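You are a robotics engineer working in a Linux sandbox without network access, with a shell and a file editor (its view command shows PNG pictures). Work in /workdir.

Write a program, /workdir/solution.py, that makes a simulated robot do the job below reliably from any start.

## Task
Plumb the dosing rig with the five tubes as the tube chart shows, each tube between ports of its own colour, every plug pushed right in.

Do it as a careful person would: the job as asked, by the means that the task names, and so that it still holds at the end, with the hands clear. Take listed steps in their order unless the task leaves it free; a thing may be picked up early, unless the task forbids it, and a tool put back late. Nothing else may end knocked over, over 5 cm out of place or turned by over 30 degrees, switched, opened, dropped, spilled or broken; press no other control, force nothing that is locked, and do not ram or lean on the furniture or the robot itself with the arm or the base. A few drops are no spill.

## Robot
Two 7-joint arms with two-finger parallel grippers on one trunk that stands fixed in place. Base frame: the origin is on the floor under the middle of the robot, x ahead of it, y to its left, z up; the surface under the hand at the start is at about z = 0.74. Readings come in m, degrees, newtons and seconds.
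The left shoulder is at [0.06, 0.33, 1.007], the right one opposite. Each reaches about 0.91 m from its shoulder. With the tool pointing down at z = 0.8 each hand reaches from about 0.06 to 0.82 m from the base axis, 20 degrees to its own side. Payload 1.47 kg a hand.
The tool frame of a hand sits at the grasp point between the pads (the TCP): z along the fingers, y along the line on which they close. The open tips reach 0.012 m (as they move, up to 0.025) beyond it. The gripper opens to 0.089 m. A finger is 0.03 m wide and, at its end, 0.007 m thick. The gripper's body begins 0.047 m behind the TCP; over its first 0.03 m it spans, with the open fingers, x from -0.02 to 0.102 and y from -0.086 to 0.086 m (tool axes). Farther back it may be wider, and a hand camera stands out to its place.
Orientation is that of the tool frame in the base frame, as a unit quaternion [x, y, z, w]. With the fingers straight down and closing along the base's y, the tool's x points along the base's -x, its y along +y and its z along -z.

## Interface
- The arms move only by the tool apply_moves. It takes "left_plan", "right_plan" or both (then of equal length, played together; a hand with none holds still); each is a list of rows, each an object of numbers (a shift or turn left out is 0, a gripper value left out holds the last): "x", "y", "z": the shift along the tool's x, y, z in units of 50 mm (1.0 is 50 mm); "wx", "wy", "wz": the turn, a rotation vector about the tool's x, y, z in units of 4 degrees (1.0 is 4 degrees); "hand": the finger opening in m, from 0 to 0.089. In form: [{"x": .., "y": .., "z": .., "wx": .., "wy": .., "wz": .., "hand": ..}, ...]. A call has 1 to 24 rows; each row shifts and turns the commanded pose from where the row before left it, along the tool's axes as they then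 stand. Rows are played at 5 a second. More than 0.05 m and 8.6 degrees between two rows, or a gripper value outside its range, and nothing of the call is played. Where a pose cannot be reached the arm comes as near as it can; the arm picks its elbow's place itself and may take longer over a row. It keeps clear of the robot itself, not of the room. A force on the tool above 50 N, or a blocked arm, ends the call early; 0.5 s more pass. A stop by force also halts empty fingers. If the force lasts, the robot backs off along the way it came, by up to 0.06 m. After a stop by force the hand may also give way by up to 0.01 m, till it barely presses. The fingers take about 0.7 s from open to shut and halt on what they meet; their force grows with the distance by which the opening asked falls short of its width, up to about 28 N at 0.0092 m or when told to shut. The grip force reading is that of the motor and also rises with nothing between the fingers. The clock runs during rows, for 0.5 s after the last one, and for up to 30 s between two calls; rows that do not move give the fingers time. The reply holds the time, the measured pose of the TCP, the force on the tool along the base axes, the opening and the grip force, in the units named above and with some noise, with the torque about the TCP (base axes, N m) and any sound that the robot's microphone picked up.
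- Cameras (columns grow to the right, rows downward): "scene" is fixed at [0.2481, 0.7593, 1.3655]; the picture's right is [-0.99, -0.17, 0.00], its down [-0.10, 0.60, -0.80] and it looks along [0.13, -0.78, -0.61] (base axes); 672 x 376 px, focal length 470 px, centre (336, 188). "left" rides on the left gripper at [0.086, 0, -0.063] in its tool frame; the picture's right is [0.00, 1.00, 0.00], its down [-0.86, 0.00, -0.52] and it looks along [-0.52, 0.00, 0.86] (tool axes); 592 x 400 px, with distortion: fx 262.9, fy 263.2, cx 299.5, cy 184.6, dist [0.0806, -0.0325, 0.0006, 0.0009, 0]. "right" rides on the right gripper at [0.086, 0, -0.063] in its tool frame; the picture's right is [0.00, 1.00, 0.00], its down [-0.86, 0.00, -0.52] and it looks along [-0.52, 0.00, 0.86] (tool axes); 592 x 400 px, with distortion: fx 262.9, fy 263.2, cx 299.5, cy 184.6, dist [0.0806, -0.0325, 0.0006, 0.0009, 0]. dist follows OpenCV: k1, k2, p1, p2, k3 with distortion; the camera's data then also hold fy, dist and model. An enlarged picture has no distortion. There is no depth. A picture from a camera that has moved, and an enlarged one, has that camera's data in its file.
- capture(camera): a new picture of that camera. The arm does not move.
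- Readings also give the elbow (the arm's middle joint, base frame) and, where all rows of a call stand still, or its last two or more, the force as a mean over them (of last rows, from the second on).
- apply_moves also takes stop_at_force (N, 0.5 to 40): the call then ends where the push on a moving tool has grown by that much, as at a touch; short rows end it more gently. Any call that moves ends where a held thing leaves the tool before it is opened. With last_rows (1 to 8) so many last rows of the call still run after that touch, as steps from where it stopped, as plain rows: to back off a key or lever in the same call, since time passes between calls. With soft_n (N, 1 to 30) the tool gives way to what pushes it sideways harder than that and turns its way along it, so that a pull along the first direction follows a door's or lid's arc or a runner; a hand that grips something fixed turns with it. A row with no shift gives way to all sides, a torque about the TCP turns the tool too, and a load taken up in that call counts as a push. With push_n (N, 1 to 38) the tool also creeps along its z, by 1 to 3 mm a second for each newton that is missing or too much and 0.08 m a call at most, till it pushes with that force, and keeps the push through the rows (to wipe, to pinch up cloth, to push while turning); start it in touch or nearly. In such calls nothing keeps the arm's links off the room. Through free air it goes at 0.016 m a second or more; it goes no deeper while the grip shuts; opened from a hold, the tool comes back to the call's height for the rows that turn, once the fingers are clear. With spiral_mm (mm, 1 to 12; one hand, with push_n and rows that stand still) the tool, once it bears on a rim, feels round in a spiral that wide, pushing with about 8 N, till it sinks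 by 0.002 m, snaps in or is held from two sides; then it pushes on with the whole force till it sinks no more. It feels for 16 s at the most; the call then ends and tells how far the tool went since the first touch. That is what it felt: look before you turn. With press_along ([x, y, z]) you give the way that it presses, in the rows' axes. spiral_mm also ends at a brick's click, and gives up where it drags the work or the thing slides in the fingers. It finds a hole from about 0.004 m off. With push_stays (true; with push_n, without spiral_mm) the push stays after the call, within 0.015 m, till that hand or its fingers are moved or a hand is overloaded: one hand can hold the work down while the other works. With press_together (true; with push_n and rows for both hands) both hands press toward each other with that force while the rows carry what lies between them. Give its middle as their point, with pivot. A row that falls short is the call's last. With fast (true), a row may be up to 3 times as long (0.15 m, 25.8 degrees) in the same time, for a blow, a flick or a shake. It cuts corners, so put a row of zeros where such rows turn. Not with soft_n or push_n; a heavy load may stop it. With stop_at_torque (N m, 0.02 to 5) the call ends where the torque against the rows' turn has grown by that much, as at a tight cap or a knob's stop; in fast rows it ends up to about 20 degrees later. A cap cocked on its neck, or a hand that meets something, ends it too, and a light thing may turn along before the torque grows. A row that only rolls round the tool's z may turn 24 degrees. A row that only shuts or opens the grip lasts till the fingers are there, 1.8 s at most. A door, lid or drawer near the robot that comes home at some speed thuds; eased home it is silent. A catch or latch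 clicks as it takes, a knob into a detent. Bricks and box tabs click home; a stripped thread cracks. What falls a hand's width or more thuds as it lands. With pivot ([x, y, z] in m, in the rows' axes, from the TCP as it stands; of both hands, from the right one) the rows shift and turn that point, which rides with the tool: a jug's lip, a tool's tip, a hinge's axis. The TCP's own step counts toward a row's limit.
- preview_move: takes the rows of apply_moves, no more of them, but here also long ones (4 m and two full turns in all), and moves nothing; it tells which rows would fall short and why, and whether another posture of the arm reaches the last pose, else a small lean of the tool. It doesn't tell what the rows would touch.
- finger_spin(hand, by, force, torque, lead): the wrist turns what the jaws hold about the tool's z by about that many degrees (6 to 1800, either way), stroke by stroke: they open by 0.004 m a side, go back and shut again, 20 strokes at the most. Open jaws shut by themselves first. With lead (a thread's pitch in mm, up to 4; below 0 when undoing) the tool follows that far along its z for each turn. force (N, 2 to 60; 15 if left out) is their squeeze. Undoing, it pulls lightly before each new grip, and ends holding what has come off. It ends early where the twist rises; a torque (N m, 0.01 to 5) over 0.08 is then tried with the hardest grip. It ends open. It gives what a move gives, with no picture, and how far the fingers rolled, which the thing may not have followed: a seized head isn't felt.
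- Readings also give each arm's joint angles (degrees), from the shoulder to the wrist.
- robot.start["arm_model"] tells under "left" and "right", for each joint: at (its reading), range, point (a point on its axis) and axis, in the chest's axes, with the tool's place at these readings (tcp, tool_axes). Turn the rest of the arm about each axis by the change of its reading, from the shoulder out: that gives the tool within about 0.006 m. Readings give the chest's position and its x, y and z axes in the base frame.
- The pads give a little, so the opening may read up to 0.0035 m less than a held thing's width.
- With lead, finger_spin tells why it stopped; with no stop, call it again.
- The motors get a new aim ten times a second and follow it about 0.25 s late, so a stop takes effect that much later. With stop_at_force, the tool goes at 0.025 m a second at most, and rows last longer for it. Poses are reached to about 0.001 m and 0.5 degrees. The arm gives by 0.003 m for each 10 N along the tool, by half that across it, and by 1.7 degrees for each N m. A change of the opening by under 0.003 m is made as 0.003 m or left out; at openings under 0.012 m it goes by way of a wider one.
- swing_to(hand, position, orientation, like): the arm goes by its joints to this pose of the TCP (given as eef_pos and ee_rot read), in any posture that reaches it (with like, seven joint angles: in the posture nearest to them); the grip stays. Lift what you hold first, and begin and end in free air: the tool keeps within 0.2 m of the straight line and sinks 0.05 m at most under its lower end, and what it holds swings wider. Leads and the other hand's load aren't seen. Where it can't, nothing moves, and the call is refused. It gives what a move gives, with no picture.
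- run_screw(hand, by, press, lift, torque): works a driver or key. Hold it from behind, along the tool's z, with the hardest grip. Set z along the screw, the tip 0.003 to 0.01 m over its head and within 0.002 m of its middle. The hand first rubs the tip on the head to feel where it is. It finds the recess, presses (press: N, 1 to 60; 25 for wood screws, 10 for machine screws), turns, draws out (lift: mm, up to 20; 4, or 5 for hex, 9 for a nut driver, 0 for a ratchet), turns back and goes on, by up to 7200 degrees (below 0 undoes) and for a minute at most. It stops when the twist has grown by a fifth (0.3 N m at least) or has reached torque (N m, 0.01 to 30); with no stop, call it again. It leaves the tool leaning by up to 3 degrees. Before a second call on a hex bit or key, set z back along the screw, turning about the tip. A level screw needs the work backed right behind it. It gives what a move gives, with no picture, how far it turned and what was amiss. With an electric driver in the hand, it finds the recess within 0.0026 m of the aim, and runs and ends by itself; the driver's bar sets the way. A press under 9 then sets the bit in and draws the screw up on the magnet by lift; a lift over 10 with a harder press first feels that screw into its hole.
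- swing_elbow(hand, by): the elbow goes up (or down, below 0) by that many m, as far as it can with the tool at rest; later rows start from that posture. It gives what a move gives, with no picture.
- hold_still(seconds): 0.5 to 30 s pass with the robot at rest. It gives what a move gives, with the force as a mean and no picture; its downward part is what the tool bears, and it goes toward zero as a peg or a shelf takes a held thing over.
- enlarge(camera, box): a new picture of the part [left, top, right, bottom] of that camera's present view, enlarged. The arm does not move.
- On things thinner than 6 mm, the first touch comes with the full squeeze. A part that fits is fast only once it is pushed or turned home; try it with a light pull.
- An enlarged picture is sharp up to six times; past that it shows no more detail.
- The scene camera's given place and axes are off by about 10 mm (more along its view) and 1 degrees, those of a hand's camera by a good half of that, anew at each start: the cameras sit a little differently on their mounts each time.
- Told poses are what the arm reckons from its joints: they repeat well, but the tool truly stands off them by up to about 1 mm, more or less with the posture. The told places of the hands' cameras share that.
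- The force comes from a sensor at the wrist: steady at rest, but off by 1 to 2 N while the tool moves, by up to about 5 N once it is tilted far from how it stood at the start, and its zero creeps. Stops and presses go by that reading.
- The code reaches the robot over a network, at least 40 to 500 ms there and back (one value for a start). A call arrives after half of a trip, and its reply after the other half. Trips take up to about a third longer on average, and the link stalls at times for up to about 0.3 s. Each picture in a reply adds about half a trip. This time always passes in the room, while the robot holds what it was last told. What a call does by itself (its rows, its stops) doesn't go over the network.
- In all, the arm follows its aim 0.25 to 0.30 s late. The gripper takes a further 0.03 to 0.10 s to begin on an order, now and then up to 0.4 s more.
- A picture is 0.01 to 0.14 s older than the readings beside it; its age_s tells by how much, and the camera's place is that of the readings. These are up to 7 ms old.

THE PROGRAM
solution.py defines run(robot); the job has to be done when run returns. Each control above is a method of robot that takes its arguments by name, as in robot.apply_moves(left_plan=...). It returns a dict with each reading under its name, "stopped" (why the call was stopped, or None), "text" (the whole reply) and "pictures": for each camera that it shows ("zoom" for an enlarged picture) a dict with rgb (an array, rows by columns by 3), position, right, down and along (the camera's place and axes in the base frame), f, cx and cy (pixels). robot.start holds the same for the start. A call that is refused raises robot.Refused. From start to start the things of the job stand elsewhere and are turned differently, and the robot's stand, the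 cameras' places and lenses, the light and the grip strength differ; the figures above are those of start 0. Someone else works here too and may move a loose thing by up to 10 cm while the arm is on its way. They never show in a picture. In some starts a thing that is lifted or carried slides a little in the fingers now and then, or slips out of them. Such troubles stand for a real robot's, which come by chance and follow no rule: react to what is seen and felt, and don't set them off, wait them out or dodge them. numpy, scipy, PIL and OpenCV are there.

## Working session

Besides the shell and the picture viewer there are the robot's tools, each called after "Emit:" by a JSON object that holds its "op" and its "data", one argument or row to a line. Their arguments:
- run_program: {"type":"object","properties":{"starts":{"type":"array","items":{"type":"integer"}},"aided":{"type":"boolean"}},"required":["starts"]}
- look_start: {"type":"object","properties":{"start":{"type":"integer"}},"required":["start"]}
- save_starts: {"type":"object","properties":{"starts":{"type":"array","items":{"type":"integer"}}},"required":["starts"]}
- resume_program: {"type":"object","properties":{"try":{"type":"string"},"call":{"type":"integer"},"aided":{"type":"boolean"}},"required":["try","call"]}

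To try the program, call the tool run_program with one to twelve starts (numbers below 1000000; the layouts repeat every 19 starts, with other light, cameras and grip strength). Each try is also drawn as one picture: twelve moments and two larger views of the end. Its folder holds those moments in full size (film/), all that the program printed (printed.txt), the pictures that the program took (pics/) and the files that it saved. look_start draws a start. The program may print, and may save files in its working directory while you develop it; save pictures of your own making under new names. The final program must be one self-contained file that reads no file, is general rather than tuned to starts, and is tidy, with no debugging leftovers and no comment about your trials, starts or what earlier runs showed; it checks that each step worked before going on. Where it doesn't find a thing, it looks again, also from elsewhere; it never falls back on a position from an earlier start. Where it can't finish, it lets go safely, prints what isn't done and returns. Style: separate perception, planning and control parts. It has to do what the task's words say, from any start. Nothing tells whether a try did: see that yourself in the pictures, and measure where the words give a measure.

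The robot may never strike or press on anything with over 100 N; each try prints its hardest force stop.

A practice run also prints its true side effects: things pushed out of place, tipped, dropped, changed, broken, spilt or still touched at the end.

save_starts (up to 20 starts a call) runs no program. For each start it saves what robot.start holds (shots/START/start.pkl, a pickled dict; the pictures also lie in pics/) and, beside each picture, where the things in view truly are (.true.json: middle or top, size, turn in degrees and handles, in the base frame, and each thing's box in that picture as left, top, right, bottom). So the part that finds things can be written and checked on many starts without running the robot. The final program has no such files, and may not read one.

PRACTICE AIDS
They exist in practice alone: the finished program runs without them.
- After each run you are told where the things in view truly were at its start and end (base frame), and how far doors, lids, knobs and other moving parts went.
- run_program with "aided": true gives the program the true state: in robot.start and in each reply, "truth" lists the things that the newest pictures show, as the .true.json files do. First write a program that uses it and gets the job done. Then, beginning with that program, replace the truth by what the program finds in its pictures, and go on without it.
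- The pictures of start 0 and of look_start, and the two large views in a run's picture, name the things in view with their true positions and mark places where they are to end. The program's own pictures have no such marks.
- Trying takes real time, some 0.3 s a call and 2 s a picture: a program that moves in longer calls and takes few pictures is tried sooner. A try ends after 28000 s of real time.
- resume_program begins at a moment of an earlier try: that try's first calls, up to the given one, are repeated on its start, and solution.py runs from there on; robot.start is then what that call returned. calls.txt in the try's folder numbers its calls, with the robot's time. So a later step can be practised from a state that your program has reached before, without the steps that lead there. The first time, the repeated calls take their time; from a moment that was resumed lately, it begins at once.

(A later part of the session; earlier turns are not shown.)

```bash
cd /workdir && cat src/p4*.py
```

```text
# ======================================================================================
# The job
# ======================================================================================

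# Camera stations as (eye, target, the picture's down) in the rig's frame, for the left hand;
# the right hand's are mirrored about the middle of the row.
CALIBRATION_STATIONS = (
    ((-0.08, 0.10, 0.27), (0.02, 0.06, 0.05), (1.0, 0.0, 0.0)),
    ((-0.03, -0.02, 0.26), (-0.02, 0.12, 0.05), (0.0, 1.0, 0.0)),
    ((0.02, 0.08, 0.26), (-0.05, 0.08, 0.05), (-1.0, 0.0, 0.0)),
    ((-0.03, 0.20, 0.26), (-0.02, 0.08, 0.05), (0.0, -1.0, 0.0)),
)
SURVEY_STATIONS = (
    ((-0.02, 0.13, 0.38), (-0.13, 0.13, 0.0), (-1.0, 0.0, 0.0)),
    ((-0.19, 0.16, 0.37), (-0.12, 0.15, 0.0), (1.0, 0.0, 0.0)),
)
SEARCH_STATIONS = (
    ((-0.20, 0.05, 0.25), (-0.10, 0.08, 0.0), (1.0, 0.0, 0.0)),
    ((-0.13, 0.30, 0.33), (-0.10, 0.28, 0.0), (1.0, 0.0, 0.0)),
    ((-0.02, 0.22, 0.35), (-0.05, 0.18, 0.0), (-1.0, 0.0, 0.0)),
)
MOST_STEPS = 30
MOST_REPEATS = 3
PORT_GROUPS = (("left", (0, 1, 2)), ("left", (3, 4, 5)), ("right", (6, 7, 8)), ("right", (9,)))


def tour(hands, hand, stations):
    """(posture, picture) from those of some stations that a hand can get to."""
    rig, stops = hands.room.rig, []
    mirror, middle = np.array([1.0, SIDE[hand], 1.0]), np.array([0.0, -0.04, 0.0])
    for eye, target, picture_down in stations:
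        with tolerating("a view was left out"):
            hands.point_camera(hand, rig.place(middle + mirror * eye), rig.place(middle + mirror * target),
                               rig.direction(mirror * picture_down))
            stops.append((hands.joints(hand), hands.look(hand)))
    return stops


def find_rig(hands):
    """Find the rig, then view it with each hand turned several ways to calibrate the cameras.

    Returns the postures and pictures of the first survey.
    """
    views = [hands.view(hand, hands.robot.start["pictures"][hand]) for hand in HANDS]
    rig = calibrate(views)
    for x, hand in itertools.product((0.52, 0.62, 0.42), HANDS):
        if rig is None:
            with tolerating("a view was left out"):
                hands.point_camera(hand, np.array([x - 0.12, 0.1 * SIDE[hand], 1.10]), np.array([x, 0.0, 0.79]),
                                   np.array([1.0, 0.0, 0.0]))
                views.append(hands.look(hand))
                rig = calibrate(views)
    if rig is None:
        raise Setback("the rig is not in sight")
    hands.room.rig, stops = rig, []
    for hand in HANDS:
        with tolerating("an arm was left where it is"):
            hands.park(other_hand(hand))
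        views += [view for _, view in tour(hands, hand, CALIBRATION_STATIONS)]
        stops += tour(hands, hand, SURVEY_STATIONS)
    hands.room.rig = calibrate(views + [view for _, view in stops]) or rig
    return stops


def survey_again(hands, stops):
    """New pictures from the postures of the first survey, whose corrections they take over."""
    views = []
    for hand in sorted(HANDS, key=hands.parked):
        own = [(q, view) for q, view in stops if view.hand == hand]
        for q, first in sorted(own, key=lambda stop: np.abs(stop[0] - hands.joints(hand)).max()):
            with tolerating("a view was left out"):
                hands.park(other_hand(hand))
                hands.travel(hand, q)
                hands.grip(hand, WIDE_OPEN)
                views.append(hands.look(hand))
                views[-1].set_mount(first.mount)
    return views


def look_at_ports(hands, hand, ports, middle, offset):
    """Check some ports from a camera place that lies by an offset off their middle, in the rig's frame."""
    rig = hands.room.rig
    with tolerating("a view was left out"):
        hands.point_camera(hand, rig.place(middle + offset), rig.place(middle + (-0.02, 0.0, 0.0)),
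                           rig.direction((1.0, 0.0, 0.0)))
        for port in ports:
            check_port(hands, hand, port)


def inspect(hands, ports):
    """Look closely at some ports. One that shows no plug gets a look of its own, as a finger may have hidden it."""
    for hand, group in PORT_GROUPS:
        wanted = sorted(set(group) & set(ports))
        if wanted:
            look_at_ports(hands, hand, wanted, PORT_PLACE[wanted].mean(0), (-0.22, 0.0, 0.16))
        for port in wanted:
            if port not in hands.room.gaps:
                look_at_ports(hands, hand, [port], PORT_PLACE[port], (-0.18, 0.02 * SIDE[hand], 0.17))


def take_stock(hands, views):
    """Bring the room up to date from survey pictures, and look further where they leave doubt."""
    room, ports = hands.room, range(len(PORTS))
    room.show(survey_plugs(views, room.rig, room.gaps))
    noted = set(room.gaps)
    doubtful = [port for port in ports if shows_filled(views, room.rig, port) != (port in noted)]
    inspect(hands, ports if len(noted) == len(PORTS) else doubtful)
    if noted != set(room.gaps):
        room.show(survey_plugs(views, room.rig, room.gaps))
    if len(room.plugs) < len(PORTS) or any(plug.partner is None for plug in room.plugs):
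        for hand in sorted(HANDS, key=hands.parked):
            views = views + [view for _, view in tour(hands, hand, SEARCH_STATIONS)]
        room.show(survey_plugs(views, room.rig, room.gaps))


def left_to_do(room):
    """What keeps the rig from being plumbed, in words."""
    empty = [f"{PORT_NAME[port]} has no plug" for port in range(len(PORTS)) if port not in room.gaps]
    proud = [f"the plug in {PORT_NAME[port]} stands out" for port, gap in room.gaps.items() if gap > PROUD]
    return empty + proud + [f"the tube from {PORT_NAME[plug.port]} leads to {PORT_NAME[plug.partner.port]}"
                            for plug in room.plugs if plug.port is not None and misled(plug)]


class Job:
    """The round of looking and acting, with a memory of what has been tried."""

    def __init__(self, hands):
        self.hands, self.room = hands, hands.room
        self.mishaps = []                       # transfers that went wrong
        self.pressed = []                       # ports whose plug was pressed once more
        self.rescues = 0
        self.removals = 0
        self.idle = 0                           # surveys in a row that showed no step to take

    def next_transfer(self):
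        """The next plug to move: first a tube that might fall, last a plug that is only in an awkward place."""
        rescue = choose_rescue(self.room, self.mishaps) if self.rescues < MOST_REPEATS else None
        self.rescues += rescue is not None
        return rescue or choose_transfer(self.room, self.mishaps) or choose_shift(self.room, self.mishaps)

    def step(self):
        """Do the most useful thing that is open. Returns False if there is none."""
        for port, gap in self.room.gaps.items():
            if gap > PROUD and self.pressed.count(port) < MOST_REPEATS:
                self.pressed.append(port)
                press_again(self.hands, port)
                return True
        transfer = self.next_transfer()
        if transfer is not None:
            try:
                run_transfer(self.hands, transfer)
            except Setback:
                self.mishaps.append(transfer)
                raise
            return True
        removal = choose_removal(self.room) if self.idle and self.removals < MOST_REPEATS else None
        if removal is not None:
            self.removals += 1
            run_removal(self.hands, removal)
        return removal is not None

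    def plumb(self):
        """Survey and take the next step, until all is done or fresh surveys show no step any more."""
        stops = find_rig(self.hands)
        take_stock(self.hands, [view for _, view in stops])
        for _ in range(MOST_STEPS):
            if not left_to_do(self.room) or self.idle == MOST_REPEATS:
                return
            try:
                self.idle = 0 if self.step() else self.idle + 1
            except Setback as setback:
                print("setback:", setback)
                self.idle = 0
                if isinstance(setback, Rethink):
                    clear_hands(self.hands)
                    continue
            clear_hands(self.hands)
            take_stock(self.hands, survey_again(self.hands, stops))


def run(robot):
    hands = Hands(robot)
    try:
        Job(hands).plumb()
    except Exception as trouble:                # whatever ends the job, the hands must let go and clear off
        print(f"the job was given up: {trouble!r}")
    clear_hands(hands)
    for hand in HANDS:
        with tolerating("an arm was left where it is"):
            hands.park(hand)
    undone = left_to_do(hands.room)
    print("not done: " + "; ".join(undone) if undone else "all ten plugs are home")
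```

```bash
cd /workdir && cat src/p0.py && cat src/p3b.py
```

```text
"""Plumb the dosing rig: plug five tubes into the ports that the tube chart pairs.

The program repeats one cycle until every port is filled: survey the bench with the hand
cameras, choose a loose plug and its port, grip the plug across its body, stand it upright,
aim it by sight, push it home and check from close by that it stands flush.

Parts: description of the equipment, perception, planning, control, and the job itself.
Lengths are in metres and angles in radians unless a name says otherwise.
"""
import itertools
from contextlib import contextmanager
from dataclasses import dataclass

import cv2
import numpy as np
from scipy.linalg import block_diag
from scipy.ndimage import map_coordinates, uniform_filter1d
from scipy.optimize import least_squares
from scipy.spatial.distance import cdist
from scipy.spatial.transform import Rotation


# ======================================================================================
# The equipment
# ======================================================================================

TABLE_Z = 0.74
BENCH_COLOUR = np.array([1.13, 1.0, 0.77])              # red, green and blue under neutral light
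UP = np.array([0.0, 0.0, 1.0])
HANDS = ("left", "right")
SIDE = {"left": 1.0, "right": -1.0}
COLOURS = ("green", "blue", "yellow")

# The rig's own frame: origin on the bench under the middle of the pump's ports, x to the
# rig's back, y along the row toward the cleaner.
PORTS = (
    ("cleaner OUT", "green", (0.002, 0.210, 0.066)),
    ("water OUT", "blue", (0.002, 0.135, 0.066)),
    ("pump IN green", "green", (0.0, 0.063, 0.056)),
    ("pump IN blue", "blue", (0.0, 0.021, 0.056)),
    ("pump OUT green", "green", (0.0, -0.021, 0.056)),
    ("pump OUT blue", "blue", (0.0, -0.063, 0.056)),
    ("mixer IN green", "green", (0.014, -0.120, 0.040)),
    ("mixer IN blue", "blue", (0.014, -0.160, 0.040)),
    ("mixer OUT", "yellow", (0.014, -0.200, 0.040)),
    ("spray IN", "yellow", (0.006, -0.290, 0.080)),
)
PORT_NAME = [p[0] for p in PORTS]
PORT_COLOUR = [p[1] for p in PORTS]
PORT_PLACE = np.array([p[2] for p in PORTS])
CHART = ((0, 2), (1, 3), (4, 6), (5, 7), (8, 9))       # the tube chart, from OUT to IN
MATE = {a: b for pair in CHART for a, b in (pair, pair[::-1])}
RING_RADIUS = 0.0096                                    # middle of a port's coloured ring
RING_EDGE = 0.0108                                      # its outer edge

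# Solid parts of the bench in the rig's frame, as (low corner, high corner).
RIG_BOXES = np.array([
    ((-0.028, 0.174, 0.0), (0.048, 0.246, 0.066)),      # cleaner
    ((-0.028, 0.103, 0.0), (0.048, 0.167, 0.066)),      # water
    ((-0.036, 0.100, 0.0), (0.052, 0.250, 0.006)),      # their trays
    ((-0.032, -0.086, 0.0), (0.068, 0.086, 0.056)),     # pump
    ((0.023, -0.062, 0.0), (0.062, 0.062, 0.066)),      # its knobs
    ((-0.018, -0.219, 0.0), (0.044, -0.101, 0.040)),    # mixer
    ((-0.012, -0.308, 0.0), (0.062, -0.272, 0.080)),    # spray head and post
    ((-0.024, -0.334, 0.0), (0.056, -0.246, 0.012)),    # spray tray
    ((0.090, -1.0, 0.0), (0.9, 1.0, 0.10)),             # the charts, leaning back
    ((0.130, -1.0, 0.0), (0.9, 1.0, 0.20)),
    ((0.170, -1.0, 0.0), (0.9, 1.0, 0.32)),
    ((-0.28, 0.355, 0.0), (0.2, 1.0, 0.025)),           # other work at both sides
    ((-0.07, 0.38, 0.0), (0.2, 1.0, 0.10)),
    ((-0.28, 0.52, 0.0), (0.2, 1.0, 0.10)),
    ((-0.28, -1.0, 0.0), (0.2, -0.46, 0.04)),
    ((-0.28, -1.0, 0.0), (0.2, -0.59, 0.10)),
])
ARCHES = np.array([((-0.04, -0.32, 0.0), (0.10, 0.24, 0.21))])      # room that fitted tubes may take up
BENCH_EDGE = -0.275                                     # x of the bench's front edge

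# A plug, measured along its axis from the middle of its body toward the spigot.
BODY_HALF = 0.013
BODY_RADIUS = 0.0075
COLLAR_END = -0.021
COLLAR_RADIUS = (0.0046, 0.0032)                        # at the body, at the tube
SPIGOT_END = 0.027
SPIGOT_RADIUS = 0.00275
TUBE_RADIUS = 0.0022
TUBE_LENGTH = 0.27

# A hand, in its tool frame.
CAMERA_PLACE = np.array([0.086, 0.0, -0.063])
CAMERA_AXES = Rotation.from_matrix(
    np.array([[0.0, 1.0, 0.0], [-0.857, 0.0, -0.515], [-0.515, 0.0, 0.857]]).T).as_matrix()
FINGER_TIP = 0.0255                                     # reach of nearly shut fingers past the TCP
FINGER_HALF = 0.015
WIDE_OPEN = 0.089


def finger_outline(opening):
    """Points on the skin of the two fingers, from the tips backward."""
    tip = FINGER_TIP - 0.0135 * (opening / WIDE_OPEN) ** 3
    sections = ((0.0, 0.007), (0.008, 0.007), (0.016, 0.007), (0.017, 0.013), (0.028, 0.014),
                (0.040, 0.016), (0.050, 0.022), (0.060, 0.033))
    return np.array([(x, side * (opening / 2 + y), tip - back)
                     for (back, thick), side in itertools.product(sections, (-1, 1))
                     for x, y in itertools.product(np.linspace(-FINGER_HALF, FINGER_HALF, 5), (0.0, thick))])


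def body_outline(opening):
    """Points on the skin of the gripper's body and its camera."""
    knuckle = 0.064 + 0.022 * opening / WIDE_OPEN
    sections = ((-0.047, 0.017, knuckle - 0.010), (-0.060, 0.019, knuckle), (-0.078, 0.024, 0.060),
                (-0.100, 0.033, 0.052), (-0.125, 0.038, 0.044), (-0.150, 0.040, 0.040))
    points = [(sx * x, sy * y, z) for z, x, y in sections for sx in (-1, 0, 1) for sy in np.linspace(-1, 1, 9)]
    points += itertools.product((-0.056,), (-0.017, 0.0, 0.017), (-0.080, -0.099, -0.118))
    points += itertools.product((0.078, 0.096, 0.115), (-0.022, 0.0, 0.022), (-0.052, -0.072, -0.092))
    return np.array(points + [(0.04, 0.0, -0.11), (0.06, 0.0, -0.095)])


def hand_outline(opening):
    return np.vstack([finger_outline(opening), body_outline(opening)])


def unit(v):
    v = np.asarray(v, float)
    return v / np.maximum(np.linalg.norm(v, axis=-1, keepdims=True), 1e-12)


def turn(vector):
    """Rotation matrix (or a stack of them) of a rotation vector."""
    return Rotation.from_rotvec(vector).as_matrix()


def turn_of(matrix):
    """Rotation vector (or a stack of them) of a rotation matrix."""
    return Rotation.from_matrix(matrix).as_rotvec()


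def across(axis):
    """Two unit vectors square to an axis and to each other."""
    first = unit(np.cross(axis, np.eye(3)[np.argmin(np.abs(axis))]))
    return first, np.cross(axis, first)


def angle_between(a, b):
    return float(np.arccos(np.clip(np.dot(unit(a), unit(b)), -1.0, 1.0)))



# ---------------------------------------------------------------------------- handling a plug

SQUEEZE = 0.004                 # an opening to ask for that gives the hardest grip on a plug
HARDEST_PUSH = 34.0             # N, to make a plug snap in
LAST_PUSH = 18.0                # N, to close the gap that is left after the snap
FREE_HEIGHT = 0.23              # above the bench, over the tops of the tubes
HOME_DEPTH = SPIGOT_END - BODY_HALF
PROUD = 0.0015                  # a plug that stands higher than this in its port is not home


def holds_plug(hands, hand):
    return 0.0105 < hands.opening(hand) < 0.0175


def check_approach(hands, hand, grip):
    position, axes = hands.pose(hand)
    aside = np.linalg.norm(np.cross(position - grip.position, grip.axes[:, 2]))
    if aside > 0.003 or np.linalg.norm(turn_of(axes.T @ grip.axes)) > 0.06:
        raise Rethink(f"the {hand} hand cannot line up with the {grip.hold.colour} plug")


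def take(hands, hand, plug, grip):
    """From the start of the approach, find a plug closely and grip it. Returns the grip made."""
    views = []
    for distance in (APPROACH, 0.024):
        hands.slide(hand, grip.position - distance * grip.axes[:, 2], grip.axes, opening=grip.opening)
        views.append(hands.zoom(hand, plug.centre, 0.038))
        spread = pose_spread(0.0025 * np.eye(3), 0.1 * np.array(across(plug.axis)))
        found = search_plug(views, plug, spread * (1.0 if len(views) == 1 else 0.6))
        if found.match < 0.35:
            raise Setback(f"the {plug.colour} plug is not where it was seen")
        plug.centre, plug.axis = found.centre, found.axis
        grip = make_grip(hands.room.rig, plug, grip.plug_frame[:, 1], grip.slant, grip.opening)
    ahead = grip.axes[:, 2]
    hands.slide(hand, grip.position - 0.016 * ahead, grip.axes)
    check_approach(hands, hand, grip)
    touched = hands.slide(hand, grip.position + (0.004 if grip.shortfall > 0.001 else 0.0) * ahead, grip.axes,
                          step=0.003, stop_at_force=3)
    check_approach(hands, hand, grip)
    position = hands.pose(hand)[0]
    if (grip.position - position) @ ahead > 0.003:
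        raise Setback(f"the fingers did not get down beside the {plug.colour} plug")
    if touched:
        hands.slide(hand, position - 0.001 * ahead)
    hands.grip(hand, SQUEEZE)
    if not holds_plug(hands, hand):
        hands.grip(hand, grip.opening)
        raise Setback(f"the fingers did not close squarely on the {plug.colour} plug")
    return grip


def measure_hold(hands, hand, hold):
    """A close picture of the plug in a hand, and the plug's pose in the tool frame."""
    position, axes = hands.pose(hand)
    guess = Plug(hold.colour, position + axes @ hold.centre, axes @ hold.axis)
    view = hands.zoom(hand, guess.at(0.012), 0.036)
    plug = measure_held(view, guess, axes)
    if plug.match < 0.55:
        raise Setback(f"the {hold.colour} plug does not show between the fingers")
    return view, Plug(hold.colour, (plug.centre - position) @ axes, plug.axis @ axes, plug.match)


def carry(hands, hand, way):
    """Take a held plug along some postures, from the first of them."""
    for q in thin_out(hands.room, hand, way):
        before = hands.force(hand)
        try:
            hands.swing(hand, q)
        finally:
            if not holds_plug(hands, hand):
                raise Setback("the plug slipped out of the fingers")
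        if np.linalg.norm(hands.force(hand) - before) > 12.0:
            raise Setback("the tube is caught")


def aim(hands, hand, hold, port, front):
    """Bring a held plug just above a port by sight. Returns the hold and the tool pose for home."""
    place = hands.room.rig.port(port)
    for height in (0.013, 0.006):
        view, hold = measure_hold(hands, hand, hold)
        ring = measure_ring(view, port, place, 0.004)
        place = place if ring is None else ring
        home = plan_seat(hands.room, hand, hold, place, front, hands.joints(hand))
        if home is None:
            raise Setback(f"the {hold.colour} plug has turned too far in the fingers")
        hands.slide(hand, home[0] + (HOME_DEPTH + height) * UP, home[1], step=0.01)
    return hold, home


def free_load(hands, hand):
    """What the wrist reads while the hand touches nothing."""
    hands.call("hold_still", seconds=0.5)
    return hands.load(hand)


def push_home(hands, hand, port, tare):
    """Push a plug that has entered its port until it has snapped in and bears firmly, or the force is spent.

    Side forces and bending would wedge the spigot in its bore, so the hand yields to both.
    Returns by how much the arm has given under the push.
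    """
    bore = hands.room.rig.port(port) - 0.003 * UP
    level = np.array([1.0, 1.0, 0.0])
    commanded, limit = hands.pose(hand)[0][2], HARDEST_PUSH
    with tolerating("a push was cut short"):
        for _ in range(16):
            force, torque = hands.load(hand) - tare
            if hands.heard("snap"):
                limit = LAST_PUSH
            if force[2] > limit:
                break
            bending = torque + np.cross(hands.pose(hand)[0] - bore, force)
            step = 0.004 if force[2] < 4 else 0.002
            hands.nudge(hand, 0.0003 * force * level - step * UP, np.clip(0.07 * bending * level, -0.02, 0.02), bore)
            commanded -= step
        return hands.pose(hand)[0][2] - commanded
    return 0.0


def insert(hands, hand, hold, port, front):
    """Put a held plug's spigot into a port, feeling for the hole if it meets the rim.

    Returns what the wrist read before the touch.
    """
    for spiral in (5, 7, 9):
        hold, (home, axes) = aim(hands, hand, hold, port, front)
        tare = free_load(hands, hand)
        hands.slide(hand, home + (HOME_DEPTH - 0.005) * UP, axes, step=0.002, stop_at_force=2.5)
        down = hands.pose(hand)[1].T @ -UP
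        hands.call("apply_moves", **{hand + "_plan": [{}] * 3}, push_n=10, spiral_mm=spiral, press_along=down.tolist())
        position = hands.pose(hand)[0]
        if not holds_plug(hands, hand):
            raise Setback("the plug slipped out of the fingers")
        if position[2] - home[2] < HOME_DEPTH - 0.004:
            return tare
        hands.slide(hand, position + (HOVER - 0.004) * UP, step=0.01)
    raise Setback(f"the plug did not find its way into {PORT_NAME[port]}")


def check_port(hands, hand, port):
    """Note from a close picture whether a plug stands in a port, and how far out."""
    rig, gaps = hands.room.rig, hands.room.gaps
    gap = measure_gap(hands.zoom(hand, rig.port(port) + 0.018 * UP, 0.036), rig, port)
    gaps.pop(port, None)
    if gap is not None:
        gaps[port] = gap


def seat(hands, hand, port, tare):
    """Push a plug home, let go of it and check from close by how it stands."""
    give = push_home(hands, hand, port, tare)
    hands.grip(hand, RELEASE)
    hands.slide(hand, hands.pose(hand)[0] + (give + 0.002) * UP)
    position, axes = hands.pose(hand)
    hands.slide(hand, position - BACK_OFF * axes[:, 2] + 0.002 * UP, step=0.01)
    check_port(hands, hand, port)


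def approach_port(hands, regrip):
    """Bring open fingers in front of the plug in a port, and look at it."""
    hand, grip = regrip.hand, regrip.grip
    hands.park(other_hand(hand))
    hands.grip(hand, grip.opening)
    hands.travel(hand, regrip.above)
    hands.slide(hand, grip.position - BACK_OFF * grip.axes[:, 2], grip.axes)
    check_port(hands, hand, regrip.port)


def take_seated(hands, regrip):
    """Grip the plug in a port. Returns what the wrist read before the touch."""
    hand, grip = regrip.hand, regrip.grip
    if hands.slide(hand, grip.position, grip.axes, step=0.004, stop_at_force=5):
        raise Setback(f"the fingers met something beside {PORT_NAME[regrip.port]}")
    tare = free_load(hands, hand)
    hands.grip(hand, SQUEEZE)
    if not holds_plug(hands, hand):
        raise Setback(f"the fingers did not close squarely on the plug in {PORT_NAME[regrip.port]}")
    return tare


def press_again(hands, port):
    """Take a fresh hold of a plug that stands out of its port and push it home."""
    regrip = plan_press(hands.room, port)
    if regrip is None:
        raise Setback(f"neither hand gets at the plug in {PORT_NAME[port]}")
    approach_port(hands, regrip)
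    if hands.room.gaps.get(port, 0.0) > PROUD:
        seat(hands, regrip.hand, port, take_seated(hands, regrip))


def withdraw(hands, hand):
    """Take a hand back along its fingers and up above the tubes; if it meets one, round it by the front."""
    position, axes = hands.pose(hand)
    if position[2] > TABLE_Z + FREE_HEIGHT - 0.02:
        return
    hands.slide(hand, position - 0.025 * axes[:, 2] + 0.004 * UP, stop_at_force=8)
    hands.make_room(hand, 0.0)
    for _ in range(4):
        if not hands.slide(hand, np.r_[hands.pose(hand)[0][:2], TABLE_Z + FREE_HEIGHT], stop_at_force=5):
            return
        hands.slide(hand, hands.pose(hand)[0] - (0.03, 0.0, 0.003), stop_at_force=8)


def let_go(hands, hand):
    """Open a hand: wide, so that nothing stays hooked in it, unless other things are close."""
    position, axes = hands.pose(hand)
    fingers = position + finger_outline(0.06) @ axes.T
    roomy = (hands.room.solid_distance(fingers).min() > 0.004
             and segment_distance(fingers, hands.room.standing(but=None)).min() > BODY_RADIUS + 0.004)
    hands.grip(hand, 0.06 if roomy else RELEASE)


def clear_hands(hands):
    """Open the hands and bring them into free air."""
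    for hand in HANDS:
        with tolerating("a hand was left where it is"):
            if hands.opening(hand) < 0.02:
                let_go(hands, hand)
            if not hands.parked(hand):
                withdraw(hands, hand)


def lay_down(hands, hand):
    hands.slide(hand, hands.pose(hand)[0] - LIFT * UP, step=0.004, stop_at_force=3)


def put_back(hands, hand, way):
    """Carry a plug back along as much of a way as it has come, and lay it down."""
    hands.slide(hand, hands.pose(hand)[0] + 0.02 * UP, stop_at_force=5)
    here = np.argmin(np.linalg.norm(way - hands.joints(hand), axis=1))
    carry(hands, hand, np.vstack([hands.joints(hand), way[here::-1]]))
    lay_down(hands, hand)


def run_transfer(hands, transfer):
    hand, room = transfer.hand, hands.room
    hands.park(other_hand(hand))
    hands.grip(hand, transfer.grip.opening)
    hands.travel(hand, transfer.above)
    grip = take(hands, hand, transfer.plug, transfer.grip)
    try:
        hands.slide(hand, hands.pose(hand)[0] + LIFT * UP, step=0.01)
        carry(hands, hand, transfer.carry)
        if transfer.port is None:
            lay_down(hands, hand)
            return
        tare = insert(hands, hand, grip.hold, transfer.port, transfer.front)
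    except Setback:
        if holds_plug(hands, hand):
            with tolerating("the plug was not put back"):
                put_back(hands, hand, transfer.carry)
        raise
    room.show(room.without(transfer.plug).plugs)
    room.tubes = np.vstack([room.tubes, transfer.arch])
    seat(hands, hand, transfer.port, tare)


def run_removal(hands, regrip):
    """Pull a plug out of its port and lay its tube down on the bench."""
    hand = regrip.hand
    approach_port(hands, regrip)
    if regrip.port not in hands.room.gaps:
        return
    take_seated(hands, regrip)
    if hands.slide(hand, hands.pose(hand)[0] + (HOME_DEPTH + HOVER) * UP, step=0.004, stop_at_force=25):
        raise Setback(f"the plug does not come out of {PORT_NAME[regrip.port]}")
    del hands.room.gaps[regrip.port]
    carry(hands, hand, regrip.carry)
    lay_down(hands, hand)
```

```bash
cd /workdir && cat src/p1c.py; cat dev/t71.py dev/t50.py; ls runs
```

```text
# ---------------------------------------------------------------------------- plugs

@dataclass(eq=False)
class Plug:
    """A plug: the middle of its body, and its axis toward the spigot."""
    colour: str
    centre: np.ndarray
    axis: np.ndarray
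    match: float = 0.0              # how well the pictures show it, up to 1
    port: int = None                # the port it stands in
    partner: "Plug" = None          # the plug at the tube's other end
    tube: np.ndarray = None         # points along the tube, from this end
    covered: np.ndarray = None      # for each of them, whether something lies on it

    def at(self, along):
        return self.centre + np.multiply.outer(along, self.axis)


def contour_table():
    """Where a plug's colour ends, as seen from one side. Each row holds a point (along, radius,
    angle from the eye's side), the way out of the colour (along, radially), and the range of
    cosines between the axis and the way to the eye in which that edge shows."""
    rows = []
    rim, body = BODY_HALF - 0.0003, BODY_RADIUS - 0.0002
    for side in (-1, 1):
        rows += [(along, body, side * np.pi / 2, 0, 1, -1, 1) for along in np.linspace(-0.010, 0.010, 4)]
        for angle, end in itertools.product(side * np.array([0.45, 0.8, 1.15]), (-1, 1)):
            rows.append((end * rim, body - 0.0003, angle, 0.7 * end, 0.7, *sorted((0, -end))))
            rows.append((end * rim, body - 0.0003, np.pi - angle, 0.7 * end, 0.7, *sorted((0, end))))
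        rows += [(-BODY_HALF, COLLAR_RADIUS[0], side * angle, -0.7, -0.7, -1, -0.2) for angle in (0.3, 0.9)]
        rows += [(-BODY_HALF - back, COLLAR_RADIUS[0] - 0.175 * back, side * np.pi / 2, 0, -1, -1, -0.65)
                 for back in (0.0015, 0.0035)]
        rows.append((COLLAR_END, TUBE_RADIUS, side * 0.3, 0.7, 0.7, -1, 0.3))
    return np.array(rows).T


CONTOUR = contour_table()
SEATED_CONTOUR = CONTOUR[:, CONTOUR[0] < 0.0]           # the foot of a seated plug merges with the port's ring
# The pads mirror the sides of a held plug, so only its two ends tell where it is.
HELD_NOSE = np.array([(0.0127, 0.0069, angle, 0.5, 0.85, -1, 1) for angle in np.linspace(-0.75, 0.75, 7)]).T
HELD_TAIL = np.array([(-0.0127, 0.0069, angle, -0.7, 0.7, -1, 1) for angle in (2.0, 2.34, -2.34, -2.0)]
                     + [(-BODY_HALF, COLLAR_RADIUS[0], angle, -0.7, -0.7, -1, 1) for angle in np.linspace(-1.4, 1.4, 6)]
                     + [(COLLAR_END, TUBE_RADIUS, angle, 0.7, 0.7, -1, 1) for angle in np.linspace(-0.9, 0.9, 4)]).T


def edge_steps(view, images, centres, axes, band, contour):
    """For plugs at some poses, by how much each of some maps falls across each point of a contour,
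    and the weight of each point: 0 where it does not show."""
    along, radius, angle, out_along, out_radially, low, high = contour
    sight = unit(view.position - centres)
    lateral = unit(np.cross(axes, sight))
    radial = np.sin(angle)[:, None] * lateral[:, None] + np.cos(angle)[:, None] * np.cross(lateral, axes)[:, None]
    cosine = np.sum(axes * sight, 1, keepdims=True)
    shown = (cosine >= low) & (cosine <= high)
    pixels, outward = (view.project(centres[:, None] + (along + d * out_along)[:, None] * axes[:, None]
                                    + (radius + d * out_radially)[:, None] * radial) for d in (0.0, band))
    falls = [sum(0.5 * np.sign(-d) * view.sample(image, pixels + d * (outward - pixels)) for d in (-1, -0.4, 0.4, 1))
             for image in images]
    return np.array(falls), shown / shown.sum(1, keepdims=True)


def plug_match(view, colour, centres, axes, band, contour=CONTOUR):
    """How well a picture shows plugs at some poses: near 1 for a good fit, 0 for none."""
    falls, weights = edge_steps(view, [view.solid_tint(colour)], centres, axes, band, contour)
    along = np.array([-0.031, -0.027, -0.019, -0.0175, -0.005, 0.0, 0.005, 0.023, 0.027, 0.031])
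    line = view.sample(view.solid_tint(colour), view.project(centres[:, None] + along[:, None] * axes[:, None]))
    side_on = np.clip(2.5 * (0.9 - np.abs(np.sum(axes * unit(view.position - centres), 1))), 0, 1)
    ends = 0.2 * (line[:, :2].mean(1) - line[:, 7:].mean(1)) - 0.15 * line[:, 2:4].mean(1)
    edge = (falls[0] * weights).sum(1)
    return np.clip((1 - 0.15 * side_on) * edge + side_on * ends - 0.3 * (1 - line[:, 4:7].min(1)), 0, None)


def seated_match(view, colour, centres, axes, band):
    return plug_match(view, colour, centres, axes, band, SEATED_CONTOUR)


def held_match(view, colour, centres, axes, band):
    """Like plug_match, for a plug in the hand. It is seen from behind, so that its sides mirror
    the rig and lose their colour: any sharp change of shade will do for the nose."""
    tail = edge_steps(view, [view.solid_tint(colour)], centres, axes, band, HELD_TAIL)[0][0]
    nose = edge_steps(view, view.shades(), centres, axes, min(band, 0.001), HELD_NOSE)[0]
    return 0.6 * tail.mean(1) + 0.4 * np.tanh(np.linalg.norm(nose, axis=0) / 0.3).mean(1)


def witnesses(views, point):
    """Those of some survey pictures that have a point in free view."""
    return [view for view in views if view.shows(view.project(point), 8)
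            and view.sample(view.unhidden(), view.project(point[None]))[0] > 0.99]


def lowest_allowed(axes):
    """Height of the middle of a plug that rests on the bench with its axis so."""
    dip, level = -axes[..., 2], np.hypot(axes[..., 0], axes[..., 1])
    return TABLE_Z + np.maximum(SPIGOT_END * dip + SPIGOT_RADIUS * level,
                                BODY_HALF * np.abs(dip) + BODY_RADIUS * level)


def search_plug(views, plug, spread, trust=0.004, rounds=10, count=120, judge=plug_match, weight=0.0):
    """The pose near a guess that fits some pictures best.

    Each row of `spread` is a way in which the guess may be off: a shift and a change of the
    axis. `trust` is the match that it costs to be off by one such row, and `weight` what it
    costs to hover over the bench.
    """
    random = np.random.default_rng(0)
    mean, shape = np.zeros(len(spread)), np.eye(len(spread))
    finest = [max(0.0004, 1.3 * view.pixel_size(plug.centre)) for view in views]
    for step in range(rounds):
        x = mean + random.normal(size=(count, len(spread))) @ shape
        centres, axes = plug.centre + x @ spread[:, :3], unit(plug.axis + x @ spread[:, 3:])
        band = 0.0025 * 0.72 ** step
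        match = np.mean([judge(view, plug.colour, centres, axes, max(band, least))
                         for view, least in zip(views, finest)], 0)
        height = centres[:, 2] - lowest_allowed(axes)
        unlikely = (30 * np.clip(-height - 0.0005, 0, 0.01) * (centres[:, 2] > TABLE_Z)
                    + weight * np.clip((height - 0.002) / 0.02, 0, 1) + 0.5 * np.clip(axes[:, 2] - 0.25, 0, None))
        best = np.argsort(trust * (x * x).sum(1) + unlikely - match)[:count // 8]
        shape = np.linalg.cholesky(0.8 * np.cov(x[best].T) + 0.2 * shape.T @ shape).T
        mean = x[best].mean(0)
    return Plug(plug.colour, plug.centre + mean @ spread[:, :3], unit(plug.axis + mean @ spread[:, 3:]),
                float(match[best].mean()))


def pose_spread(shifts, tilts):
    """A spread for search_plug, from rows of shifts and rows of changes of the axis."""
    return block_diag(np.array(shifts), np.array(tilts))


def body_marks(view, colour):
    """Pixels in the middle of coloured patches that are as thick as a plug's body."""
    mask = cv2.morphologyEx(np.uint8(view.tint(colour) > 0.45), cv2.MORPH_CLOSE, np.ones((2, 2)))
    depth = cv2.GaussianBlur(cv2.distanceTransform(mask, cv2.DIST_L2, 5), (0, 0), 1.5)
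    rows, columns = np.nonzero((depth >= cv2.dilate(depth, np.ones((7, 7)))) & (depth > 1.8))
    marks = []
    for pixel, half_width in zip(np.c_[columns, rows], depth[rows, columns]):
        if 0.0032 < half_width * view.pixel_size(view.on_level(pixel, TABLE_Z)) < 0.014:
            marks.append(pixel)
    return np.array(marks, float).reshape(-1, 2)


def plug_candidates(views, colour, rig):
    """Places where two pictures agree on a plug's body, or one shows it on the bench."""
    marks = [body_marks(view, colour) for view in views]
    places, lines = [], []
    for view, pixels in zip(views, marks):
        for pixel in pixels:
            lines.append((view, view.rays(pixel)))
            places.append(view.on_level(pixel, TABLE_Z + BODY_RADIUS))
    crossings = []
    for (first, ray), (second, other) in itertools.combinations(lines, 2):
        gap = abs(unit(np.cross(ray, other)) @ (first.position - second.position))
        if first is not second and gap < 0.005:
            crossings.append(meet(np.array([first.position, second.position]), np.array([ray, other])))
    kept = []
    for place in crossings + places:
        x, y, z = rig.local(place)
        if (-0.34 < x < 0.12 and -0.6 < y < 0.5 and z < 0.16 and (z > 0.0 or x < BENCH_EDGE and z > -0.08)
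                and rig.distance(place, RIG_BOXES[:8]) > 0.002
                and all(np.linalg.norm(place - other) > 0.005 for other in kept)):
            kept.append(place)
    return kept


DIRECTIONS = np.array([(np.cos(dip) * np.cos(a), np.cos(dip) * np.sin(a), -np.sin(dip))
                       for dip, count in zip(np.radians([-20, 0, 20, 40, 60, 80]), (12, 24, 20, 16, 12, 4))
                       for a in np.arange(count) * 2 * np.pi / count])


def find_loose_plugs(views, colour, rig, known, most):
    """Up to `most` plugs of a colour, apart from some known ones."""
    guesses = []
    for place in plug_candidates(views, colour, rig):
        seen = witnesses(views, place)
        if seen and all(np.linalg.norm(place - plug.centre) > 0.012 for plug in known):
            centres = np.tile(place, (len(DIRECTIONS), 1))
            match = np.mean([plug_match(view, colour, centres, DIRECTIONS, 0.003) for view in seen], 0)
            guesses.append(Plug(colour, place, DIRECTIONS[np.argmax(match)], match.max()))
    found = []
    for guess in sorted(guesses, key=lambda plug: -plug.match)[:30]:
        if guess.match > 0.15 and all(np.linalg.norm(guess.centre - plug.centre) > 0.012 or plug.match < 0.55
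                                      for plug in found):
            seen = witnesses(views, guess.centre)
            shifts = np.diag([0.003, 0.003, 0.003 if len(seen) > 1 else 0.0005])
            tries = [search_plug(seen, Plug(colour, guess.centre, axis),
                                 pose_spread(shifts, 0.25 * np.array(across(axis))), rounds=7, count=64, weight=0.25)
                     for axis in (guess.axis, guess.axis * [-1, -1, 1])]
            found.append(max(tries, key=lambda plug: plug.match))
            found[-1].match *= 1.0 if len(seen) > 1 else 0.7
    plugs = []
    for plug in sorted(found, key=lambda plug: -plug.match):
        if plug.match > 0.35 and all(np.linalg.norm(plug.centre - other.centre) > 0.0135 for other in known + plugs):
            plugs.append(plug)
    return plugs[:most]


def shows_filled(views, rig, port):
    """Whether the blank disc in a port's ring has the plug's colour from every side."""
    angles = np.linspace(0, 2 * np.pi, 24, endpoint=False)
    circle = rig.port(port) + 0.0056 * np.c_[np.cos(angles), np.sin(angles), np.zeros(24)]
    shares = []
    for view in witnesses(views, rig.port(port)):
        tints = {colour: view.sample(view.solid_tint(colour), view.project(circle)) for colour in COLOURS}
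        own, other = tints.pop(PORT_COLOUR[port]).mean(), np.max(list(tints.values()), 0).mean()
        if other < 0.6:
            shares.append(own / max(own, 1 - other))
    return min(shares, default=0.0) > 0.27


def seated_plug(rig, port, gap=0.0):
    return Plug(PORT_COLOUR[port], rig.port(port) + (BODY_HALF + gap) * UP, -UP, 1.0, port)


def measure_gap(view, rig, port):
    """How far a close picture shows a plug standing out of its port, or None if it shows no plug.

    The near half of the port's ring, which the plug leaves in view, serves as the reference.
    """
    toward = unit((view.position - rig.port(port)) * [1, 1, 0])
    spokes = turn(np.outer(np.linspace(-1.4, 1.4, 15), UP)) @ toward
    steps = np.linspace(-0.005, 0.005, 35)
    shifts = np.array([(x, y, 0.0) for x in steps for y in steps])
    edge = sum(np.sign(-d) * view.sample(view.solid_tint(PORT_COLOUR[port]),
                                         view.project(rig.port(port) + shifts[:, None] + (RING_EDGE + d) * spokes))
               for d in (-0.0012, -0.0005, 0.0005, 0.0012))
    home = seated_plug(rig, port).centre + shifts[np.argmax(edge.sum(1))]
    aside = np.cross(UP, toward)
    plug = search_plug([view], Plug(PORT_COLOUR[port], home + 0.003 * UP, -UP),
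                       pose_spread([0.003 * UP, 0.0006 * aside], [0.02 * aside]), judge=seated_match)
    return float(plug.centre[2] - home[2]) if plug.match > 0.3 else None


def measure_held(view, guess, axes):
    """A plug between the pads of a hand with some tool axes; it may have slid along them."""
    x, y, z = axes.T

    def fit(shift, slide, tilt):
        spread = pose_spread([slide * x, 0.0008 * y, slide * z], [tilt * np.cross(y, guess.axis), 0.004 * y])
        return search_plug([view], Plug(guess.colour, guess.centre + shift, guess.axis), spread,
                           trust=0.01, rounds=14, count=200, judge=held_match)

    steady = fit(0.0, 0.002, 0.03)
    slid = max((fit(a * x + b * z, 0.003, 0.13) for a, b in itertools.product((-0.006, 0.0, 0.006), repeat=2)),
               key=lambda plug: plug.match)
    return slid if slid.match > steady.match + 0.05 else steady


# ---------------------------------------------------------------------------- tubes

TRACE_STEP = 0.006


def tube_evidence(view, colour):
    """Per pixel: above 0 on a tube of a colour, most along its middle; 0 if hidden; else below."""
    own = view.solid_tint(colour)
    other = np.max([view.solid_tint(c) for c in COLOURS if c != colour], 0)
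    middle = cv2.GaussianBlur(own, (0, 0), 1.0) + 0.5 * cv2.GaussianBlur(own, (0, 0), 2.5)
    return (np.minimum(middle, 1.0) - 0.5 * (1 - other)) * view.unhidden()


def trace_tube(evidence, first, last, rig, width=140):
    """The likeliest course of a tube between two plugs and its mean score; a beam search."""
    random = np.random.default_rng(0)
    steps = round(TUBE_LENGTH / TRACE_STEP)
    paths, headings, scores = first.at([COLLAR_END])[None], -first.axis[None], np.zeros(1)
    goal = last.at(COLLAR_END)
    best_score, best = -np.inf, None
    for step in range(1, steps + 2):
        parents = np.repeat(np.arange(len(paths)), max(8, 8 * width // len(paths)))
        wobble = random.normal(size=(len(parents), 3)) * random.choice([0.08, 0.25], (len(parents), 1))
        points = paths[parents, -1] + TRACE_STEP * unit(headings[parents] + wobble)
        on_bench = rig.local(points)[:, 0] > BENCH_EDGE
        points[on_bench, 2] = np.maximum(points[on_bench, 2], TABLE_Z + TUBE_RADIUS)
        heading = unit(points - paths[parents, -1])
        gain = sum(view.sample(image, view.project(points)) for view, image in evidence) / 3
        score = scores[parents] + gain - 4.0 * np.sum((heading - headings[parents]) ** 2, 1)
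        distance = np.linalg.norm(points - goal, axis=1)
        if step >= steps - 1:
            final = (score - (distance / 0.004) ** 2 - 3.0 * np.sum((heading - last.axis) ** 2, 1)) / step
            k = int(np.argmax(final))
            if final[k] > best_score:
                best_score, best = final[k], np.vstack([paths[parents[k]], points[k]])
        late = np.clip(distance - (steps + 1 - step) * TRACE_STEP, 0, None)
        order = np.argsort((late / 0.003) ** 2 - score)
        cells = np.round(points[order] / 0.0015).astype(np.int64) @ [1 << 40, 1 << 20, 1]
        keep = order[np.sort(np.unique(cells, return_index=True)[1])[:width]]
        paths = np.concatenate([paths[parents[keep]], points[keep, None]], 1)
        headings, scores = heading[keep], score[keep]
    return best, float(best_score)


def link_plugs(views, plugs, rig, complete):
    """Trace the tubes between plugs of one colour and pair the plugs by them.

    If the plugs are `complete`, a tube that is hard to trace still joins the two that are left.
    """
    evidence = [(view, tube_evidence(view, plugs[0].colour)) for view in views]
    links = []
    for first, last in itertools.combinations(plugs, 2):
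        if np.linalg.norm(first.at(COLLAR_END) - last.at(COLLAR_END)) < TUBE_LENGTH + 0.01:
            links.append((first, last, *trace_tube(evidence, first, last, rig)))
    choices = [[]] + [[link] for link in links]
    choices += [pair for pair in itertools.combinations(links, 2) if len({*pair[0][:2], *pair[1][:2]}) == 4]
    for first, last, tube, _ in max(choices, key=lambda c: sum(link[3] + 0.5 * complete for link in c)):
        first.partner, first.tube = last, tube
        last.partner, last.tube = first, tube[::-1]


def mark_covers(views, plugs):
    """Note where something lies on each tube: another colour hides it, its own runs higher."""
    traced = [plug for plug in plugs if plug.tube is not None]
    for plug in traced:
        votes = 0.0
        for view in views:
            tints = {c: view.sample(view.solid_tint(c), view.project(plug.tube)) for c in COLOURS}
            own = tints.pop(plug.colour)
            votes = votes + np.max(list(tints.values()), 0) - own
        plug.covered = votes > 0.0
        for other in traced:
            if other.colour == plug.colour and other not in (plug, plug.partner):
                apart = cdist(plug.tube[:, :2], other.tube[:, :2])
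                over = uniform_filter1d(other.tube[:, 2], 7)[apart.argmin(1)] - uniform_filter1d(plug.tube[:, 2], 7)
                plug.covered |= (apart.min(1) < 0.004) & (over > 0.0005) & (over < 0.02)


def survey_plugs(views, rig, gaps):
    """Every plug that some survey pictures show, with its tube. `gaps` tells the filled ports."""
    plugs = []
    for colour in COLOURS:
        count = PORT_COLOUR.count(colour)
        found = [seated_plug(rig, port, gap) for port, gap in gaps.items() if PORT_COLOUR[port] == colour]
        if len(found) < count:
            found += find_loose_plugs(views, colour, rig, found, count - len(found))
        if found:
            link_plugs(views, found, rig, len(found) == count)
        plugs += found
    mark_covers(views, plugs)
    return plugs
from up import *
R=Replay('029_start109')
for ns,g in (([14,16,30,33],[]),([144,146,149,152],[4,6])):
    r=R.room(ns,g); show(r); t=time.time(); T=choose_rescue(r,[]); print(time.time()-t)
    print(T.hand,r.rig.local(T.plug.centre),r.rig.local(T.plug.centre+inward_place(r,T.plug)),T.cost,T.grip.cost,np.degrees(T.carry).round())
from st import *
import sys
# top views of the first survey of several runs (orthographic), with covers
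def ortho(room,V,S=1500):
    xs=np.arange(0.05,-0.36,-1/S); ys=np.arange(0.36,-0.42,-1/S)
    G=np.stack(np.broadcast_arrays(xs[:,None],ys[None],0.003),-1); P=room.rig.place(G)
    best=np.full(G.shape[:2],-1e9); img=np.zeros(G.shape[:2]+(3,),np.uint8)
    for v in V[:4]:
        u=v.project(P).astype(np.float32); im=cv2.remap(np.uint8(np.clip(v.rgb*v.gains,0,255))[:,:,::-1],u[...,0],u[...,1],cv2.INTER_CUBIC)
        ok=cv2.remap(v.unhidden(),u[...,0],u[...,1],cv2.INTER_LINEAR)>0.99
        s=np.where(ok,-np.linalg.norm(P-v.position,axis=-1),-1e8)
        m=s>best; img[m]=im[m]; best=np.maximum(best,s)
    def px2(p):
        l=room.rig.local(p); return (int((0.36-l[1])*S),int((0.05-l[0])*S))
    for p in room.plugs:
        if p.tube is not None:
            for k,t in enumerate(p.tube):
                if p.covered[k]: cv2.circle(img,px2(t),2,(0,0,255),-1)
    return img
if __name__=='__main__':
    ims=[]
    for a in sys.argv[1:]:
        run,k=(a.split(':')+['0'])[:2]; room,V=state(run,int(k)); im=ortho(room,V,750 if len(sys.argv)>2 else 1800); cv2.putText(im,a,(5,15),0,0.5,(0,0,0),1); ims.append(im)
    if len(ims)>1:
        while len(ims)%3: ims.append(0*ims[0])
        ims=[np.vstack([np.hstack(ims[i:i+3]) for i in range(0,len(ims),3)])]
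    cv2.imwrite('v1.png',ims[0])
002_start1
003_start0
004_start0
005_start0
006_start0
007_start0
008_start0
008_start14
008_start9
009_start0
010_start0
011_start9
012_start0
013_start0
014_start0
015_start0
016_start0
017_start0
018_start1
018_start10
018_start14
018_start18
018_start3
018_start5
018_start7
018_start9
019_start0
019_start1
019_start3
019_start7
020_start0
021_start0
022_start0
023_start0
023_start1
023_start10
023_start14
023_start3
023_start5
023_start7
023_start9
024_start0
024_start11
024_start12
024_start13
024_start15
024_start16
024_start17
024_start2
024_start3
024_start4
024_start6
024_start8
025_start19
025_start20
025_start21
025_start23
025_start24
025_start25
025_start26
025_start28
025_start29
025_start33
025_start35
025_start37
026_start22
026_start27
026_start29
026_start30
026_start31
026_start32
026_start33
026_start34
026_start36
026_start37
026_start52
026_start56
027_start27
027_start34
028_start34
029_start100
029_start101
029_start102
029_start103
029_start104
029_start105
029_start106
029_start107
029_start108
029_start109
029_start110
029_start111
030_start106
030_start109
030_start128
030_start14
030_start71
030_start90
```

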